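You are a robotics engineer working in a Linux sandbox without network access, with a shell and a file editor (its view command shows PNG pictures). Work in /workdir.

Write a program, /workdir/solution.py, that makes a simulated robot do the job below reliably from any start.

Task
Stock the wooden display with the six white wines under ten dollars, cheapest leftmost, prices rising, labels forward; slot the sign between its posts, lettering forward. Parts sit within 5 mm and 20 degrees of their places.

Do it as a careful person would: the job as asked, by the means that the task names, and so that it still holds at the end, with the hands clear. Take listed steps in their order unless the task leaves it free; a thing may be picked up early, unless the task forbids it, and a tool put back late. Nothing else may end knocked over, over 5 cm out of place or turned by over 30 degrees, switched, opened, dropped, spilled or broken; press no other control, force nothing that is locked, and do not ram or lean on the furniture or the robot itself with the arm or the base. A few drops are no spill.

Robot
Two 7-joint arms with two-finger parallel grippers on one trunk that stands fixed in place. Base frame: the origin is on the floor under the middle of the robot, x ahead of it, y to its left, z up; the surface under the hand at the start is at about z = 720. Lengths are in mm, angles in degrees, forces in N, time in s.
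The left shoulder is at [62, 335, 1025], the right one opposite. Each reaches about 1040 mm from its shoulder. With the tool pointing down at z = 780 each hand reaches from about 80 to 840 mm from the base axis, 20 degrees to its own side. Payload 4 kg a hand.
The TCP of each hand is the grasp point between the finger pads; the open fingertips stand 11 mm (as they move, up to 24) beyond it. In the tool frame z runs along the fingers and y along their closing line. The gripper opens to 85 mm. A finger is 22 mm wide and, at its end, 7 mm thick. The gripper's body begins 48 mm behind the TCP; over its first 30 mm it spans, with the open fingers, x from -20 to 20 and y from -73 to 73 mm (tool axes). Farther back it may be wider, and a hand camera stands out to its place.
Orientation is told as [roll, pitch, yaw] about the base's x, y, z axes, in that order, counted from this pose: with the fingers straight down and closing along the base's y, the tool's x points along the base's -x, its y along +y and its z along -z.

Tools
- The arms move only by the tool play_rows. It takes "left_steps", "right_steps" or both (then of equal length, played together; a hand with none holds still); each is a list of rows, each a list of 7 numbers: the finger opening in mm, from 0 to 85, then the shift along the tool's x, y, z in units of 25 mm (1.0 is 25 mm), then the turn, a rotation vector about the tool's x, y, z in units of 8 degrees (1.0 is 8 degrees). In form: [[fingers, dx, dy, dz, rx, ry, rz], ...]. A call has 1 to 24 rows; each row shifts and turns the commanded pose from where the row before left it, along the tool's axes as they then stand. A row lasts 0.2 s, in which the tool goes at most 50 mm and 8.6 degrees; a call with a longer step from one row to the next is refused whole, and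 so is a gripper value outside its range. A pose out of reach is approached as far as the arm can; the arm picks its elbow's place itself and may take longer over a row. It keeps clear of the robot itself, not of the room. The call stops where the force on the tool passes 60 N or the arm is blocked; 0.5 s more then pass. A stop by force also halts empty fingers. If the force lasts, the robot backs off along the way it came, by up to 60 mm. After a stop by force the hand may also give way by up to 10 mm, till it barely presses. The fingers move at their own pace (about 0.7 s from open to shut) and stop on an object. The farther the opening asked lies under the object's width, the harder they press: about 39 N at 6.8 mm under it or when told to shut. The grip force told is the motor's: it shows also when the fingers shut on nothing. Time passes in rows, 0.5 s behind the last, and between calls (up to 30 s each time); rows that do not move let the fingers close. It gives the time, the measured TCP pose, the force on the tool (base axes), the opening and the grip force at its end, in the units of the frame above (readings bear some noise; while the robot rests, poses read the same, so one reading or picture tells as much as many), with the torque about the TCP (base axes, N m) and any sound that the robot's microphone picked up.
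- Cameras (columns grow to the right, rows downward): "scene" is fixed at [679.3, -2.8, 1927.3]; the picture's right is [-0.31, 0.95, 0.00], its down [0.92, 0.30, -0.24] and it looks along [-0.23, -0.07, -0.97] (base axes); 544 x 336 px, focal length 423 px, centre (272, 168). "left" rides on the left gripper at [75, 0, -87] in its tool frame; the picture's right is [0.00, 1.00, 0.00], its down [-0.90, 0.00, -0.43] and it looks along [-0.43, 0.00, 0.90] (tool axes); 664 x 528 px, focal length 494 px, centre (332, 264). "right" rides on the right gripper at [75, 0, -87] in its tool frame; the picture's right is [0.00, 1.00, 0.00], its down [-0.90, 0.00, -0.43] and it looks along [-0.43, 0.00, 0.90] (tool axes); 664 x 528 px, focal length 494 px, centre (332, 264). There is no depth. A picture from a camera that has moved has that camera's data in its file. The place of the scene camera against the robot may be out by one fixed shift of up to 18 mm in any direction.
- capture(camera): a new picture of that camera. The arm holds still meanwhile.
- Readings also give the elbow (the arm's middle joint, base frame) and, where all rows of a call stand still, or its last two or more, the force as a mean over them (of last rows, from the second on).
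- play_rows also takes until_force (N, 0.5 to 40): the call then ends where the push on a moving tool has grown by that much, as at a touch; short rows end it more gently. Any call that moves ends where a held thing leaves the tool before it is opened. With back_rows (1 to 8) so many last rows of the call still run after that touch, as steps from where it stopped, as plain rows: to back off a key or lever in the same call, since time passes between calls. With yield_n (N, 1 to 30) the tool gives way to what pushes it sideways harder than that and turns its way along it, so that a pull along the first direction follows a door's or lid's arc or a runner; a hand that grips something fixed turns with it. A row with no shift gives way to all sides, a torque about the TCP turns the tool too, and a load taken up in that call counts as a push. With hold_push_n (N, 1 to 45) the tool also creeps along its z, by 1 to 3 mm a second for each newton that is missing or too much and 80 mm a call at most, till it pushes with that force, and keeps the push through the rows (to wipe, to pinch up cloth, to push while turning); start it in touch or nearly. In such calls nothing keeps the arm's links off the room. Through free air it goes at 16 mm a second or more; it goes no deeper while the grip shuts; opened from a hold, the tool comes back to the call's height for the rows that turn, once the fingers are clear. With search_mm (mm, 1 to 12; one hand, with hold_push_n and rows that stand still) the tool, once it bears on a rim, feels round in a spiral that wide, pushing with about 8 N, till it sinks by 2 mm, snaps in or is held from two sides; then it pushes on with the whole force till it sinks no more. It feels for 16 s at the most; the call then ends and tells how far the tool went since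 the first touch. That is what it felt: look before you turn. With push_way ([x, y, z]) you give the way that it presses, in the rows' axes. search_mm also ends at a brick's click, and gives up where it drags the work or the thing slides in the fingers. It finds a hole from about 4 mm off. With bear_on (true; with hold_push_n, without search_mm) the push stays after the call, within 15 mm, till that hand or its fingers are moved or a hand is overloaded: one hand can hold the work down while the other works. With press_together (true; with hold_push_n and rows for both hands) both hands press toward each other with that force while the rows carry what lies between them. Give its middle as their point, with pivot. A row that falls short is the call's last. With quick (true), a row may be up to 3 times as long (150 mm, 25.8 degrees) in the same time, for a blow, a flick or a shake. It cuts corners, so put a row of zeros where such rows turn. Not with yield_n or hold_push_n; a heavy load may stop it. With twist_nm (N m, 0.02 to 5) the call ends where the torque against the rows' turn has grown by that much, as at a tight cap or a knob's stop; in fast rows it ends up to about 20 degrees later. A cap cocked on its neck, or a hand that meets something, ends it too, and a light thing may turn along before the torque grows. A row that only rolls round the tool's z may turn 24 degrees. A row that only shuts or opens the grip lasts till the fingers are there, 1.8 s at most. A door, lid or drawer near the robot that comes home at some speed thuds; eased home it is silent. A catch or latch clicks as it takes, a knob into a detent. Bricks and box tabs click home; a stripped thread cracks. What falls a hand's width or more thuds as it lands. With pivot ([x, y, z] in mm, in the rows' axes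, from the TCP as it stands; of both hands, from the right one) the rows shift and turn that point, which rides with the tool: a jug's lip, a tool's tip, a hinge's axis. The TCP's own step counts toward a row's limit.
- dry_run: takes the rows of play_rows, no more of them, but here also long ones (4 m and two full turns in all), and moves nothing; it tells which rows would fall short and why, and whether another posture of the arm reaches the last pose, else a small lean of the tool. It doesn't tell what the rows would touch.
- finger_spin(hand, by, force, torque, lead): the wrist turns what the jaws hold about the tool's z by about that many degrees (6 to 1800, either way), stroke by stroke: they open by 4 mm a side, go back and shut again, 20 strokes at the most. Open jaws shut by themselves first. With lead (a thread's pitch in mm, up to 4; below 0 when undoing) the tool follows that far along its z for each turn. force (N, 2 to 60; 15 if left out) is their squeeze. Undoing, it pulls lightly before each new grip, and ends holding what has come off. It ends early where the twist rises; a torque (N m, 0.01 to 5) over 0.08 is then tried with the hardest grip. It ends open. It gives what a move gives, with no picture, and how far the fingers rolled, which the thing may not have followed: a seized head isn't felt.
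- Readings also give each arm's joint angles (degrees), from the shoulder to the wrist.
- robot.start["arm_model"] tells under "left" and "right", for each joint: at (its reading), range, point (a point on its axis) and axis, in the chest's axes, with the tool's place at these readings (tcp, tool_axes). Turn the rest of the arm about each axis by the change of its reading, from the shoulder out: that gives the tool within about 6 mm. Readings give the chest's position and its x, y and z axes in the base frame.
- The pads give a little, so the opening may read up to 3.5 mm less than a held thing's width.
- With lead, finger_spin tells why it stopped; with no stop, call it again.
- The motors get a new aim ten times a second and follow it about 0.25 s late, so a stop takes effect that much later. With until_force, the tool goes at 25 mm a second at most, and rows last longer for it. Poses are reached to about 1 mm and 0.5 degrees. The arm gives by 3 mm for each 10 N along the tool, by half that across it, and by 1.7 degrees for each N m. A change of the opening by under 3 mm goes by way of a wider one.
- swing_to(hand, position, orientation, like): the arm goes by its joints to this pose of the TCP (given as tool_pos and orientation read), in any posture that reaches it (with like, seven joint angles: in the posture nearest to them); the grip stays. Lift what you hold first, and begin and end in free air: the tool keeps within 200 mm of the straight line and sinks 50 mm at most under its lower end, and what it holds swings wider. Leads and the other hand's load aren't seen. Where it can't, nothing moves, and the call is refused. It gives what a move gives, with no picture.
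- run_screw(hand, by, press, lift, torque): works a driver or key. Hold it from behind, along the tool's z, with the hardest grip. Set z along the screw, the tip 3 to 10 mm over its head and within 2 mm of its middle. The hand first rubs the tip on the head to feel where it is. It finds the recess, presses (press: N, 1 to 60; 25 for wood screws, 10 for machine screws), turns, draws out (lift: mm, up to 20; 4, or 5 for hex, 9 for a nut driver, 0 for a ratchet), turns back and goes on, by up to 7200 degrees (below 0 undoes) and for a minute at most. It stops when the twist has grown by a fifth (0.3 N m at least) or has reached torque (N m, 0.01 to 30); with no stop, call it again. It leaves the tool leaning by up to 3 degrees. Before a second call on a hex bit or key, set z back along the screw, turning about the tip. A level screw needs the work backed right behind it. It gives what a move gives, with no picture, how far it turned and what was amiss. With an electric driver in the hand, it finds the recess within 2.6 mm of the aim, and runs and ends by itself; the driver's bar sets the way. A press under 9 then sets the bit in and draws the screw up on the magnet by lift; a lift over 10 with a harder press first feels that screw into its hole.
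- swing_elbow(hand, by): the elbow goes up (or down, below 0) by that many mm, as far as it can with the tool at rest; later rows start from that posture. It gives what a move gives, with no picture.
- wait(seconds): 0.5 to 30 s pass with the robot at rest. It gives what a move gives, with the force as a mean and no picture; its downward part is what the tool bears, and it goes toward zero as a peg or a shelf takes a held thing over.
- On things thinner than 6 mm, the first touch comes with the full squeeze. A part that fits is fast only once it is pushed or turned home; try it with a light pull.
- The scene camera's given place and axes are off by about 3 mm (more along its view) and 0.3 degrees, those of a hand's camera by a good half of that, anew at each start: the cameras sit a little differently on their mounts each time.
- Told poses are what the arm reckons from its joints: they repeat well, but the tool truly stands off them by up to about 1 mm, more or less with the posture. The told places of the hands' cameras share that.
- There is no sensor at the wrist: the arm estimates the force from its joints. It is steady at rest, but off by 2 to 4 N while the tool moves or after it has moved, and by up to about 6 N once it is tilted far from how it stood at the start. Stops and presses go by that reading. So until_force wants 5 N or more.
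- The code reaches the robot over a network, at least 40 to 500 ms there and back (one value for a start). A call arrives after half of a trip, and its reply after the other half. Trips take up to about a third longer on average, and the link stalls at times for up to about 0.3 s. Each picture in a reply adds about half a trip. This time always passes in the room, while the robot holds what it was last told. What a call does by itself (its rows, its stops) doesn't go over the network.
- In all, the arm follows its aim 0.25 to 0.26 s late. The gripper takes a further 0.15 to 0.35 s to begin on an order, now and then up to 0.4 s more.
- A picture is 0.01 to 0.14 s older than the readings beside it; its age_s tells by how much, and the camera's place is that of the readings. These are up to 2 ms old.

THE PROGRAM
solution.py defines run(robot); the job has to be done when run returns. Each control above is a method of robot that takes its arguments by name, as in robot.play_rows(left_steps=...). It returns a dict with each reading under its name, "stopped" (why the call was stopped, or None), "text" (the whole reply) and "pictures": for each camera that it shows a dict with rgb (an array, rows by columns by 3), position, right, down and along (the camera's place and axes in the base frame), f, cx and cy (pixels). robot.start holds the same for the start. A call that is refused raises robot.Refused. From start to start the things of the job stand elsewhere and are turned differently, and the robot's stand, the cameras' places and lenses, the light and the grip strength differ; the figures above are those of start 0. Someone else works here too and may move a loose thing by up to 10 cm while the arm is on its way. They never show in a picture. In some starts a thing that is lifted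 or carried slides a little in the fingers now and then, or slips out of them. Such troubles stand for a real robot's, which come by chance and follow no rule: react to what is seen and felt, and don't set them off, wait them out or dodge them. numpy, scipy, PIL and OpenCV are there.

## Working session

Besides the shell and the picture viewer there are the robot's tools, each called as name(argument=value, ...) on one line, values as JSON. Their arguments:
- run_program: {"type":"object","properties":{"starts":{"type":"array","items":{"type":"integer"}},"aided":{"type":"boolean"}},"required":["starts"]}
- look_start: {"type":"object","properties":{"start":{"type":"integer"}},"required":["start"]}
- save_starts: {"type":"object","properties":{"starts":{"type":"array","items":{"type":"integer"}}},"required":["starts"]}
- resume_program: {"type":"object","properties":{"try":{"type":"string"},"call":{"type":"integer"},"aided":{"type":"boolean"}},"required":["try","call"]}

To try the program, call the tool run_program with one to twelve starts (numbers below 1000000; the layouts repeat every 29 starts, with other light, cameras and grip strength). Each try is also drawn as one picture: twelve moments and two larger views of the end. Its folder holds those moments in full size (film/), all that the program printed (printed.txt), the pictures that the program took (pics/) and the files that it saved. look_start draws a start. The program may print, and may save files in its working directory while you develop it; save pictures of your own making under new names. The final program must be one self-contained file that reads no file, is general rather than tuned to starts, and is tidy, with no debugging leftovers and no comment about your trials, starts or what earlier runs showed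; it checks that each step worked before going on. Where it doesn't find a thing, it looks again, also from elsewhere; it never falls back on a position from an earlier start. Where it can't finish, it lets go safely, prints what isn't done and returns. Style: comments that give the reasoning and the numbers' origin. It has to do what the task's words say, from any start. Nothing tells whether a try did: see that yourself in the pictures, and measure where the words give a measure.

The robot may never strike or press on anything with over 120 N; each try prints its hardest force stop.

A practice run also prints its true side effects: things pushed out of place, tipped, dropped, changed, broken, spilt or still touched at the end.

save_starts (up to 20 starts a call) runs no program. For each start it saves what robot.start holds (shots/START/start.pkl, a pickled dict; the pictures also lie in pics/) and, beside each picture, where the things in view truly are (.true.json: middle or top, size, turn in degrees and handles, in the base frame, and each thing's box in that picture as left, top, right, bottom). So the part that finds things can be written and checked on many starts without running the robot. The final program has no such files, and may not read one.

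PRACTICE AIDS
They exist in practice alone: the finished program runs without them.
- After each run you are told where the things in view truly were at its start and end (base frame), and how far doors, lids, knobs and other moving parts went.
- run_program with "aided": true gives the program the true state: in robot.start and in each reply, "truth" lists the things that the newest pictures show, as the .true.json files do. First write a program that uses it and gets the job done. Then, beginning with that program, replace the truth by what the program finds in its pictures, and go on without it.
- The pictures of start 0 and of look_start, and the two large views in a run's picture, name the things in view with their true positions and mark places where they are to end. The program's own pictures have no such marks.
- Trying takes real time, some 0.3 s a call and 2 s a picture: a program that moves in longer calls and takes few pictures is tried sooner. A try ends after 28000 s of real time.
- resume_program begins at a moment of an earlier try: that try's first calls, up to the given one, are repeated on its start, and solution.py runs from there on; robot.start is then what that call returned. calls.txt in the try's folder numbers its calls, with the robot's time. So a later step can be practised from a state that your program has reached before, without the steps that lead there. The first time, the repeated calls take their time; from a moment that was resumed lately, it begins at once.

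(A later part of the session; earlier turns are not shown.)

run_program(starts=[397437,257868,509063,168278,270189,39938,695526,179064,326636,158090,462914,464101])

```text
start 397437: the program ran to its end; ended at 844 s after 448 calls; force stops 0; side effects: none; picture: runs/050_start397437/film.png
truly, at the start (base frame, mm): pinot gris bottle middle [368.0, 424.0, 868.0], turned 117.0 degrees; riesling bottle middle [791.0, -324.0, 868.0], turned -116.0 degrees; chenin blanc bottle middle [599.0, -513.0, 868.0], turned -42.0 degrees; chardonnay bottle middle [471.0, 260.0, 868.0], turned -45.0 degrees; sauvignon blanc bottle middle [738.0, 289.0, 868.0], turned 54.0 degrees; viognier bottle middle [389.0, -450.0, 868.0], turned -89.0 degrees; chalkboard sign middle [365.0, -85.0, 773.0], turned -90.0 degrees; merlot bottle middle [339.0, 293.0, 868.0], turned -76.0 degrees; muscadet bottle middle [339.0, -333.0, 868.0], turned -114.0 degrees; semillon bottle middle [530.0, 402.0, 868.0], turned -60.0 degrees
truly, at the end (base frame, mm): pinot gris bottle middle [569.0, 138.0, 886.0], turned -87.0 degrees; riesling bottle middle [571.0, 49.0, 886.0], turned -89.0 degrees; chenin blanc bottle middle [568.0, -41.0, 886.0], turned -92.0 degrees; chardonnay bottle middle [568.0, -131.0, 886.0], turned -90.0 degrees; sauvignon blanc bottle middle [571.0, -221.0, 886.0], turned -89.0 degrees; viognier bottle middle [569.0, -311.0, 886.0], turned -89.0 degrees; chalkboard sign middle [650.0, -86.0, 1093.0], turned -90.0 degrees; merlot bottle middle [339.0, 293.0, 868.0], turned -76.0 degrees; semillon bottle middle [530.0, 402.0, 868.0], turned -60.0 degrees; gamay bottle middle [340.0, -591.0, 868.0], turned -130.0 degrees
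Trouble: the bottle for $8.99 at (734, 292) slipped in the fingers.
Done: from the left $5.99, $6.99, $7.49, $8.49, $8.99, $9.79, and the sign is up.

start 257868: the program ran to its end; ended at 761 s after 358 calls; force stops 0; side effects: none; picture: runs/050_start257868/film.png
truly, at the start (base frame, mm): pinot gris bottle middle [494.0, 363.0, 868.0], turned -147.0 degrees; riesling bottle middle [707.0, -99.0, 868.0], turned 16.0 degrees; chenin blanc bottle middle [569.0, -493.0, 868.0], turned -171.0 degrees; chardonnay bottle middle [317.0, 275.0, 868.0], turned 80.0 degrees; sauvignon blanc bottle middle [484.0, 207.0, 868.0], turned 156.0 degrees; viognier bottle middle [472.0, -365.0, 868.0], turned 46.0 degrees; chalkboard sign middle [365.0, 15.0, 773.0], turned -90.0 degrees; muscadet bottle middle [339.0, -233.0, 868.0], turned -114.0 degrees; merlot bottle middle [339.0, 393.0, 868.0], turned -76.0 degrees; gamay bottle middle [340.0, -491.0, 868.0], turned -130.0 degrees
truly, at the end (base frame, mm): pinot gris bottle middle [569.0, 240.0, 886.0], turned -91.0 degrees; riesling bottle middle [567.0, 149.0, 886.0], turned -87.0 degrees; chenin blanc bottle middle [569.0, 61.0, 886.0], turned -90.0 degrees; chardonnay bottle middle [567.0, -32.0, 886.0], turned -90.0 degrees; sauvignon blanc bottle middle [568.0, -122.0, 886.0], turned -91.0 degrees; viognier bottle middle [568.0, -212.0, 886.0], turned -90.0 degrees; chalkboard sign middle [649.0, 14.0, 1093.0], turned -90.0 degrees; merlot bottle middle [339.0, 393.0, 868.0], turned -76.0 degrees; semillon bottle middle [530.0, 502.0, 868.0], turned -60.0 degrees; gamay bottle middle [340.0, -491.0, 868.0], turned -130.0 degrees
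Done: from the left $5.99, $6.99, $7.49, $8.49, $8.99, $9.79, and the sign is up.

start 509063: the program ran to its end; ended at 612 s after 317 calls; force stops 0; side effects: none; picture: runs/050_start509063/film.png
truly, at the start (base frame, mm): pinot gris bottle middle [355.0, 526.0, 868.0], turned -134.0 degrees; riesling bottle middle [554.0, -328.0, 868.0], turned -56.0 degrees; chenin blanc bottle middle [535.0, -480.0, 868.0], turned -75.0 degrees; chardonnay bottle middle [451.0, 111.0, 868.0], turned -1.0 degrees; sauvignon blanc bottle middle [639.0, 334.0, 868.0], turned 44.0 degrees; viognier bottle middle [418.0, -359.0, 868.0], turned -143.0 degrees; chalkboard sign middle [365.0, 15.0, 773.0], turned -90.0 degrees; muscadet bottle middle [339.0, -233.0, 868.0], turned -114.0 degrees; merlot bottle middle [339.0, 393.0, 868.0], turned -76.0 degrees; semillon bottle middle [530.0, 502.0, 868.0], turned -60.0 degrees
truly, at the end (base frame, mm): pinot gris bottle middle [570.0, 238.0, 886.0], turned -90.0 degrees; riesling bottle middle [569.0, 148.0, 886.0], turned -96.0 degrees; chenin blanc bottle middle [570.0, 60.0, 886.0], turned -92.0 degrees; chardonnay bottle middle [569.0, -30.0, 886.0], turned -89.0 degrees; sauvignon blanc bottle middle [570.0, -118.0, 886.0], turned -92.0 degrees; viognier bottle middle [570.0, -211.0, 886.0], turned -89.0 degrees; chalkboard sign middle [651.0, 14.0, 1092.0], turned -90.0 degrees; merlot bottle middle [339.0, 393.0, 868.0], turned -76.0 degrees; semillon bottle middle [530.0, 502.0, 868.0], turned -60.0 degrees; gamay bottle middle [340.0, -491.0, 868.0], turned -130.0 degrees
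Done: from the left $5.99, $6.99, $7.49, $8.49, $8.99, $9.79, and the sign is up.

start 168278: the program ran to its end; ended at 890 s after 457 calls; force stops 0; side effects: none; picture: runs/050_start168278/film.png
truly, at the start (base frame, mm): pinot gris bottle middle [378.0, 428.0, 868.0], turned -105.0 degrees; riesling bottle middle [607.0, -477.0, 868.0], turned 22.0 degrees; chenin blanc bottle middle [581.0, -606.0, 868.0], turned 139.0 degrees; chardonnay bottle middle [485.0, 28.0, 868.0], turned 133.0 degrees; sauvignon blanc bottle middle [717.0, 315.0, 868.0], turned 92.0 degrees; viognier bottle middle [326.0, -459.0, 868.0], turned 125.0 degrees; chalkboard sign middle [365.0, -85.0, 773.0], turned -90.0 degrees; merlot bottle middle [339.0, 293.0, 868.0], turned -76.0 degrees; muscadet bottle middle [339.0, -333.0, 868.0], turned -114.0 degrees
truly, at the end (base frame, mm): pinot gris bottle middle [569.0, 141.0, 886.0], turned -90.0 degrees; riesling bottle middle [567.0, 51.0, 886.0], turned -90.0 degrees; chenin blanc bottle middle [571.0, -40.0, 886.0], turned -90.0 degrees; chardonnay bottle middle [570.0, -132.0, 886.0], turned -91.0 degrees; sauvignon blanc bottle middle [568.0, -221.0, 886.0], turned -90.0 degrees; viognier bottle middle [570.0, -311.0, 886.0], turned -89.0 degrees; chalkboard sign middle [650.0, -86.0, 1093.0], turned -90.0 degrees; merlot bottle middle [339.0, 293.0, 868.0], turned -76.0 degrees; semillon bottle middle [530.0, 402.0, 868.0], turned -60.0 degrees; gamay bottle middle [340.0, -591.0, 868.0], turned -130.0 degrees
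Trouble: the bottle for $5.99 at (386, 425) slipped in the fingers.
Done: from the left $5.99, $6.99, $7.49, $8.49, $8.99, $9.79, and the sign is up.

start 270189: the program ran to its end; ended at 631 s after 343 calls; force stops 0; side effects: none; picture: runs/050_start270189/film.png
truly, at the start (base frame, mm): pinot gris bottle middle [294.0, 676.0, 868.0], turned -83.0 degrees; riesling bottle middle [560.0, -151.0, 868.0], turned -167.0 degrees; chenin blanc bottle middle [740.0, -123.0, 868.0], turned -66.0 degrees; chardonnay bottle middle [422.0, 212.0, 868.0], turned -12.0 degrees; sauvignon blanc bottle middle [537.0, 527.0, 868.0], turned -165.0 degrees; viognier bottle middle [420.0, -303.0, 868.0], turned -111.0 degrees; chalkboard sign middle [315.0, 165.0, 773.0], turned -90.0 degrees; gamay bottle middle [290.0, -341.0, 868.0], turned -130.0 degrees; merlot bottle middle [289.0, 544.0, 868.0], turned -76.0 degrees; semillon bottle middle [480.0, 652.0, 868.0], turned -60.0 degrees
truly, at the end (base frame, mm): pinot gris bottle middle [519.0, 392.0, 886.0], turned -91.0 degrees; riesling bottle middle [518.0, 302.0, 886.0], turned -91.0 degrees; chenin blanc bottle middle [518.0, 211.0, 886.0], turned -90.0 degrees; chardonnay bottle middle [520.0, 120.0, 886.0], turned -88.0 degrees; sauvignon blanc bottle middle [520.0, 31.0, 886.0], turned -90.0 degrees; viognier bottle middle [518.0, -59.0, 886.0], turned -88.0 degrees; chalkboard sign middle [601.0, 164.0, 1092.0], turned -90.0 degrees; semillon bottle middle [480.0, 652.0, 868.0], turned -60.0 degrees; merlot bottle middle [289.0, 544.0, 868.0], turned -76.0 degrees
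Done: from the left $5.99, $6.99, $7.49, $8.49, $8.99, $9.79, and the sign is up.

start 39938: the program ran to its end; ended at 627 s after 368 calls; force stops 0; side effects: none; picture: runs/050_start39938/film.png
truly, at the start (base frame, mm): pinot gris bottle middle [382.0, 415.0, 868.0], turned 165.0 degrees; riesling bottle middle [795.0, -506.0, 868.0], turned 110.0 degrees; chenin blanc bottle middle [624.0, -471.0, 868.0], turned 69.0 degrees; chardonnay bottle middle [491.0, -64.0, 868.0], turned 12.0 degrees; sauvignon blanc bottle middle [521.0, 153.0, 868.0], turned 128.0 degrees; viognier bottle middle [496.0, -471.0, 868.0], turned -9.0 degrees; chalkboard sign middle [415.0, -85.0, 773.0], turned -90.0 degrees; gamay bottle middle [390.0, -591.0, 868.0], turned -130.0 degrees; merlot bottle middle [389.0, 293.0, 868.0], turned -76.0 degrees; muscadet bottle middle [389.0, -333.0, 868.0], turned -114.0 degrees
truly, at the end (base frame, mm): pinot gris bottle middle [619.0, 138.0, 886.0], turned -90.0 degrees; riesling bottle middle [619.0, 49.0, 886.0], turned -93.0 degrees; chenin blanc bottle middle [620.0, -42.0, 886.0], turned -93.0 degrees; chardonnay bottle middle [620.0, -131.0, 886.0], turned -88.0 degrees; sauvignon blanc bottle middle [621.0, -220.0, 886.0], turned -89.0 degrees; viognier bottle middle [621.0, -311.0, 886.0], turned -89.0 degrees; chalkboard sign middle [701.0, -86.0, 1092.0], turned -90.0 degrees; merlot bottle middle [389.0, 293.0, 868.0], turned -76.0 degrees; gamay bottle middle [390.0, -591.0, 868.0], turned -130.0 degrees; muscadet bottle middle [389.0, -333.0, 868.0], turned -114.0 degrees; semillon bottle middle [580.0, 402.0, 868.0], turned -60.0 degrees
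Done: from the left $5.99, $6.99, $7.49, $8.49, $8.99, $9.79, and the sign is up.

start 695526: the program ran to its end; ended at 738 s after 393 calls; force stops 0; side effects: none; picture: runs/050_start695526/film.png
truly, at the start (base frame, mm): pinot gris bottle middle [395.0, 578.0, 868.0], turned 128.0 degrees; riesling bottle middle [718.0, -178.0, 868.0], turned -110.0 degrees; chenin blanc bottle middle [749.0, -398.0, 868.0], turned -79.0 degrees; chardonnay bottle middle [436.0, 45.0, 868.0], turned 177.0 degrees; sauvignon blanc bottle middle [498.0, 383.0, 868.0], turned -22.0 degrees; viognier bottle middle [556.0, -412.0, 868.0], turned -74.0 degrees; chalkboard sign middle [365.0, 65.0, 773.0], turned -90.0 degrees; merlot bottle middle [339.0, 443.0, 868.0], turned -76.0 degrees; muscadet bottle middle [339.0, -183.0, 868.0], turned -114.0 degrees; semillon bottle middle [530.0, 552.0, 868.0], turned -60.0 degrees
truly, at the end (base frame, mm): pinot gris bottle middle [569.0, 288.0, 886.0], turned -90.0 degrees; riesling bottle middle [569.0, 200.0, 886.0], turned -90.0 degrees; chenin blanc bottle middle [567.0, 110.0, 886.0], turned -90.0 degrees; chardonnay bottle middle [568.0, 20.0, 886.0], turned -91.0 degrees; sauvignon blanc bottle middle [570.0, -70.0, 886.0], turned -90.0 degrees; viognier bottle middle [570.0, -159.0, 886.0], turned -90.0 degrees; chalkboard sign middle [651.0, 64.0, 1092.0], turned -90.0 degrees; merlot bottle middle [339.0, 443.0, 868.0], turned -76.0 degrees; semillon bottle middle [530.0, 552.0, 868.0], turned -60.0 degrees; gamay bottle middle [340.0, -441.0, 868.0], turned -130.0 degrees
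Trouble: the bottle for $5.99 at (390, 574) slipped in the fingers.
Done: from the left $5.99, $6.99, $7.49, $8.49, $8.99, $9.79, and the sign is up.

start 179064: the program ran to its end; ended at 634 s after 372 calls; force stops 0; side effects: none; picture: runs/050_start179064/film.png
truly, at the start (base frame, mm): pinot gris bottle middle [442.0, 383.0, 868.0], turned -79.0 degrees; riesling bottle middle [581.0, -320.0, 868.0], turned -74.0 degrees; chenin blanc bottle middle [410.0, -351.0, 868.0], turned 178.0 degrees; chardonnay bottle middle [382.0, 147.0, 868.0], turned -90.0 degrees; sauvignon blanc bottle middle [393.0, 273.0, 868.0], turned -7.0 degrees; viognier bottle middle [290.0, -312.0, 868.0], turned -120.0 degrees; chalkboard sign middle [315.0, 65.0, 773.0], turned -90.0 degrees; muscadet bottle middle [289.0, -183.0, 868.0], turned -114.0 degrees
truly, at the end (base frame, mm): pinot gris bottle middle [519.0, 289.0, 886.0], turned -91.0 degrees; riesling bottle middle [520.0, 202.0, 886.0], turned -94.0 degrees; chenin blanc bottle middle [519.0, 110.0, 886.0], turned -92.0 degrees; chardonnay bottle middle [518.0, 20.0, 886.0], turned -91.0 degrees; sauvignon blanc bottle middle [519.0, -72.0, 886.0], turned -91.0 degrees; viognier bottle middle [519.0, -160.0, 886.0], turned -91.0 degrees; chalkboard sign middle [601.0, 66.0, 1092.0], turned -90.0 degrees; semillon bottle middle [480.0, 552.0, 868.0], turned -60.0 degrees; merlot bottle middle [289.0, 443.0, 868.0], turned -76.0 degrees
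Trouble: the bottle for $7.49 at (409, -357) slipped in the fingers.
Done: from the left $5.99, $6.99, $7.49, $8.49, $8.99, $9.79, and the sign is up.

start 326636: the program ran to its end; ended at 690 s after 390 calls; force stops 0; side effects: none; picture: runs/050_start326636/film.png
truly, at the start (base frame, mm): pinot gris bottle middle [396.0, 349.0, 868.0], turned 0.0 degrees; riesling bottle middle [705.0, -108.0, 868.0], turned 76.0 degrees; chenin blanc bottle middle [576.0, -321.0, 868.0], turned 126.0 degrees; chardonnay bottle middle [330.0, 550.0, 868.0], turned -82.0 degrees; sauvignon blanc bottle middle [702.0, 248.0, 868.0], turned -66.0 degrees; viognier bottle middle [391.0, 73.0, 868.0], turned 1.0 degrees; chalkboard sign middle [315.0, 65.0, 773.0], turned -90.0 degrees; merlot bottle middle [289.0, 444.0, 868.0], turned -76.0 degrees; muscadet bottle middle [289.0, -183.0, 868.0], turned -114.0 degrees
truly, at the end (base frame, mm): pinot gris bottle middle [519.0, 289.0, 886.0], turned -88.0 degrees; riesling bottle middle [519.0, 200.0, 886.0], turned -88.0 degrees; chenin blanc bottle middle [520.0, 111.0, 886.0], turned -88.0 degrees; chardonnay bottle middle [518.0, 18.0, 886.0], turned -92.0 degrees; sauvignon blanc bottle middle [519.0, -71.0, 886.0], turned -92.0 degrees; viognier bottle middle [519.0, -159.0, 886.0], turned -89.0 degrees; chalkboard sign middle [600.0, 64.0, 1093.0], turned -90.0 degrees; semillon bottle middle [480.0, 552.0, 868.0], turned -60.0 degrees; merlot bottle middle [289.0, 444.0, 868.0], turned -76.0 degrees
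Trouble: the bottle for $6.99 at (685, -10) slid far down in the fingers.
Done: from the left $5.99, $6.99, $7.49, $8.49, $8.99, $9.79, and the sign is up.

start 158090: the program ran to its end; ended at 694 s after 394 calls; force stops 0; side effects: none; picture: runs/050_start158090/film.png
truly, at the start (base frame, mm): pinot gris bottle middle [419.0, 297.0, 868.0], turned 78.0 degrees; riesling bottle middle [485.0, -340.0, 868.0], turned -154.0 degrees; chenin blanc bottle middle [793.0, -336.0, 868.0], turned -94.0 degrees; chardonnay bottle middle [452.0, 125.0, 868.0], turned 118.0 degrees; sauvignon blanc bottle middle [683.0, 386.0, 868.0], turned 24.0 degrees; viognier bottle middle [343.0, -311.0, 868.0], turned -12.0 degrees; chalkboard sign middle [365.0, 65.0, 773.0], turned -90.0 degrees; muscadet bottle middle [339.0, -183.0, 868.0], turned -114.0 degrees; merlot bottle middle [339.0, 443.0, 868.0], turned -76.0 degrees
truly, at the end (base frame, mm): pinot gris bottle middle [569.0, 287.0, 886.0], turned -84.0 degrees; riesling bottle middle [569.0, 199.0, 886.0], turned -87.0 degrees; chenin blanc bottle middle [570.0, 110.0, 886.0], turned -90.0 degrees; chardonnay bottle middle [568.0, 19.0, 886.0], turned -89.0 degrees; sauvignon blanc bottle middle [570.0, -68.0, 886.0], turned -90.0 degrees; viognier bottle middle [571.0, -160.0, 886.0], turned -90.0 degrees; chalkboard sign middle [651.0, 64.0, 1092.0], turned -90.0 degrees; merlot bottle middle [339.0, 443.0, 868.0], turned -76.0 degrees; semillon bottle middle [530.0, 552.0, 868.0], turned -60.0 degrees; gamay bottle middle [340.0, -441.0, 868.0], turned -130.0 degrees
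Trouble: the bottle for $8.99 at (680, 390) slid far down in the fingers.
Done: from the left $5.99, $6.99, $7.49, $8.49, $8.99, $9.79, and the sign is up.

start 462914: the program ran to its end; ended at 703 s after 353 calls; force stops 0; side effects: none; picture: runs/050_start462914/film.png
truly, at the start (base frame, mm): pinot gris bottle middle [563.0, 324.0, 868.0], turned 149.0 degrees; riesling bottle middle [515.0, -358.0, 868.0], turned 158.0 degrees; chenin blanc bottle middle [666.0, -441.0, 868.0], turned 145.0 degrees; chardonnay bottle middle [447.0, 17.0, 868.0], turned -15.0 degrees; sauvignon blanc bottle middle [839.0, 239.0, 868.0], turned 30.0 degrees; viognier bottle middle [376.0, -414.0, 868.0], turned -114.0 degrees; chalkboard sign middle [365.0, -35.0, 773.0], turned -90.0 degrees; merlot bottle middle [339.0, 343.0, 868.0], turned -76.0 degrees; muscadet bottle middle [339.0, -283.0, 868.0], turned -114.0 degrees; semillon bottle middle [530.0, 452.0, 868.0], turned -60.0 degrees
truly, at the end (base frame, mm): pinot gris bottle middle [569.0, 189.0, 886.0], turned -88.0 degrees; riesling bottle middle [570.0, 100.0, 886.0], turned -92.0 degrees; chenin blanc bottle middle [568.0, 11.0, 886.0], turned -89.0 degrees; chardonnay bottle middle [570.0, -80.0, 886.0], turned -91.0 degrees; sauvignon blanc bottle middle [567.0, -170.0, 886.0], turned -88.0 degrees; viognier bottle middle [570.0, -262.0, 886.0], turned -91.0 degrees; chalkboard sign middle [651.0, -36.0, 1092.0], turned -90.0 degrees; merlot bottle middle [339.0, 343.0, 868.0], turned -76.0 degrees; semillon bottle middle [530.0, 452.0, 868.0], turned -60.0 degrees; gamay bottle middle [340.0, -541.0, 868.0], turned -130.0 degrees
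Done: from the left $5.99, $6.99, $7.49, $8.49, $8.99, $9.79, and the sign is up.

start 464101: the program ran to its end; ended at 835 s after 418 calls; force stops 0; side effects: none; picture: runs/050_start464101/film.png
truly, at the start (base frame, mm): pinot gris bottle middle [305.0, 672.0, 868.0], turned -8.0 degrees; riesling bottle middle [548.0, -183.0, 868.0], turned 134.0 degrees; chenin blanc bottle middle [333.0, -207.0, 868.0], turned 132.0 degrees; chardonnay bottle middle [351.0, 418.0, 868.0], turned 120.0 degrees; sauvignon blanc bottle middle [673.0, 336.0, 868.0], turned 146.0 degrees; viognier bottle middle [679.0, -306.0, 868.0], turned -168.0 degrees; chalkboard sign middle [315.0, 165.0, 773.0], turned -90.0 degrees; muscadet bottle middle [289.0, -83.0, 868.0], turned -114.0 degrees; merlot bottle middle [289.0, 543.0, 868.0], turned -76.0 degrees; semillon bottle middle [480.0, 652.0, 868.0], turned -60.0 degrees
truly, at the end (base frame, mm): pinot gris bottle middle [518.0, 391.0, 886.0], turned -90.0 degrees; riesling bottle middle [519.0, 297.0, 886.0], turned -86.0 degrees; chenin blanc bottle middle [520.0, 209.0, 886.0], turned -90.0 degrees; chardonnay bottle middle [520.0, 118.0, 886.0], turned -90.0 degrees; sauvignon blanc bottle middle [519.0, 29.0, 886.0], turned -89.0 degrees; viognier bottle middle [517.0, -60.0, 886.0], turned -91.0 degrees; chalkboard sign middle [601.0, 164.0, 1092.0], turned -90.0 degrees; semillon bottle middle [480.0, 652.0, 868.0], turned -60.0 degrees; merlot bottle middle [289.0, 543.0, 868.0], turned -76.0 degrees
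Trouble: the sign slipped out of the fingers.
Done: from the left $5.99, $6.99, $7.49, $8.49, $8.99, $9.79, and the sign is up.
```

View /workdir/runs/050_start464101/film.png

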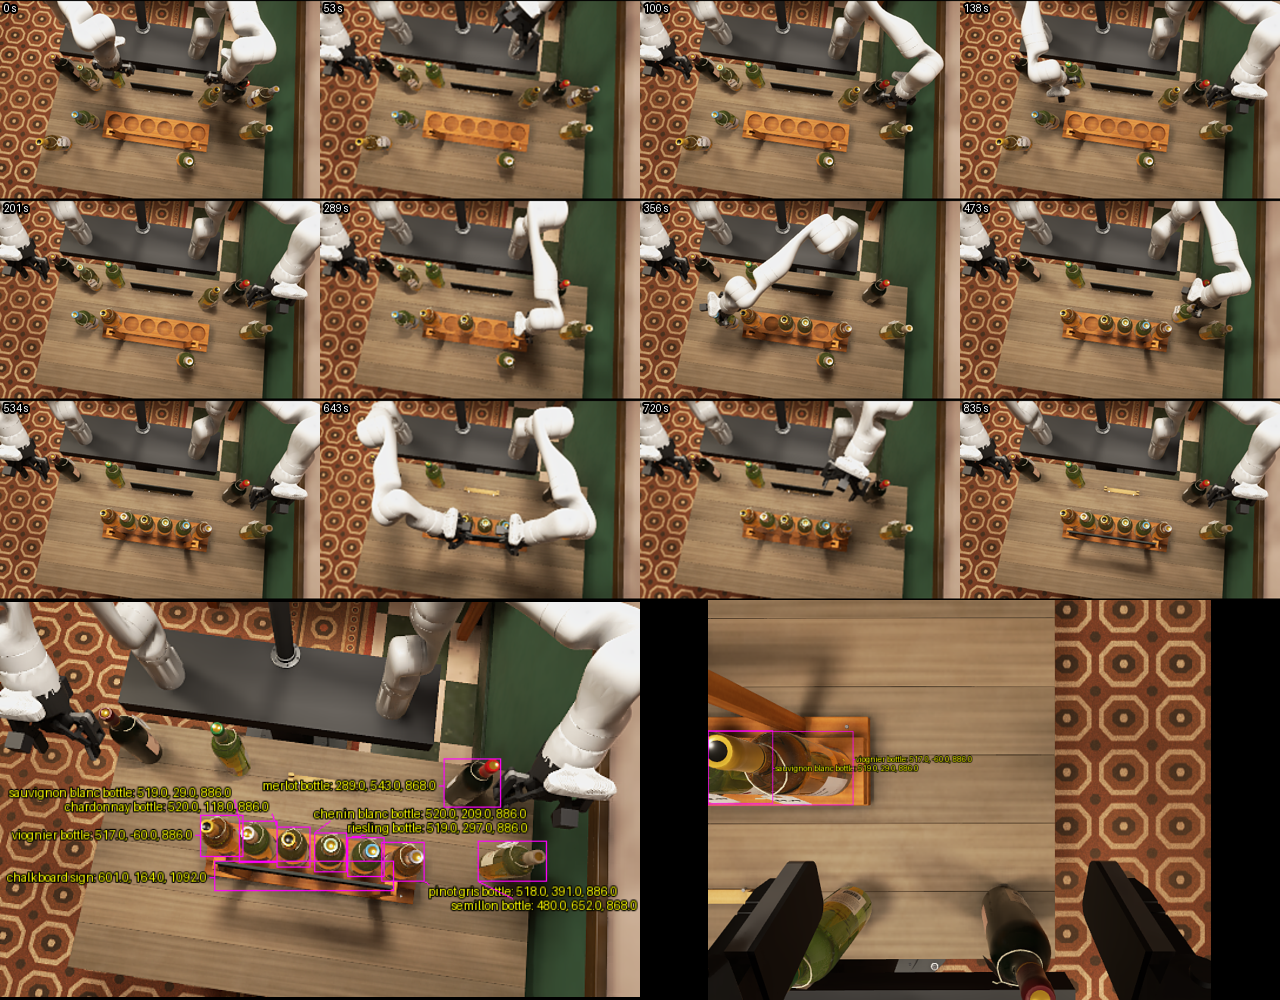

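```bash
cd /workdir && cmp solution.py runs/050_start464101/solution.py && echo same && grep -c "truth\|pickle\|open(" solution.py; for k in 397437 257868 509063 168278 270189 39938 695526 179064 326636 158090 462914 464101; do echo $k $(ls -d runs/*_start$k | wc -l) $(grep -c Trouble runs/050_start$k/printed.txt); done; tail -15 solution.py
```

```text
same
0
397437 1 1
257868 1 0
509063 1 0
168278 1 1
270189 1 0
39938 1 0
695526 1 1
179064 1 1
326636 1 1
158090 1 1
462914 1 0
464101 1 1


def run(robot):
    """A job without troubles takes about ten steps. It is given up after two troubles a bottle."""
    job, troubles = Job(robot), 0
    for _ in range(50):
        try:
            job.step()
        except (Trouble, robot.Refused) as trouble:
            print("Trouble: %s." % trouble)
            job.needs_survey, troubles = True, troubles + 1
        if job.sign_seen_home is not None or troubles > 2 * POCKET_COUNT:
            break
    job.clear_hands()
    job.report()
```

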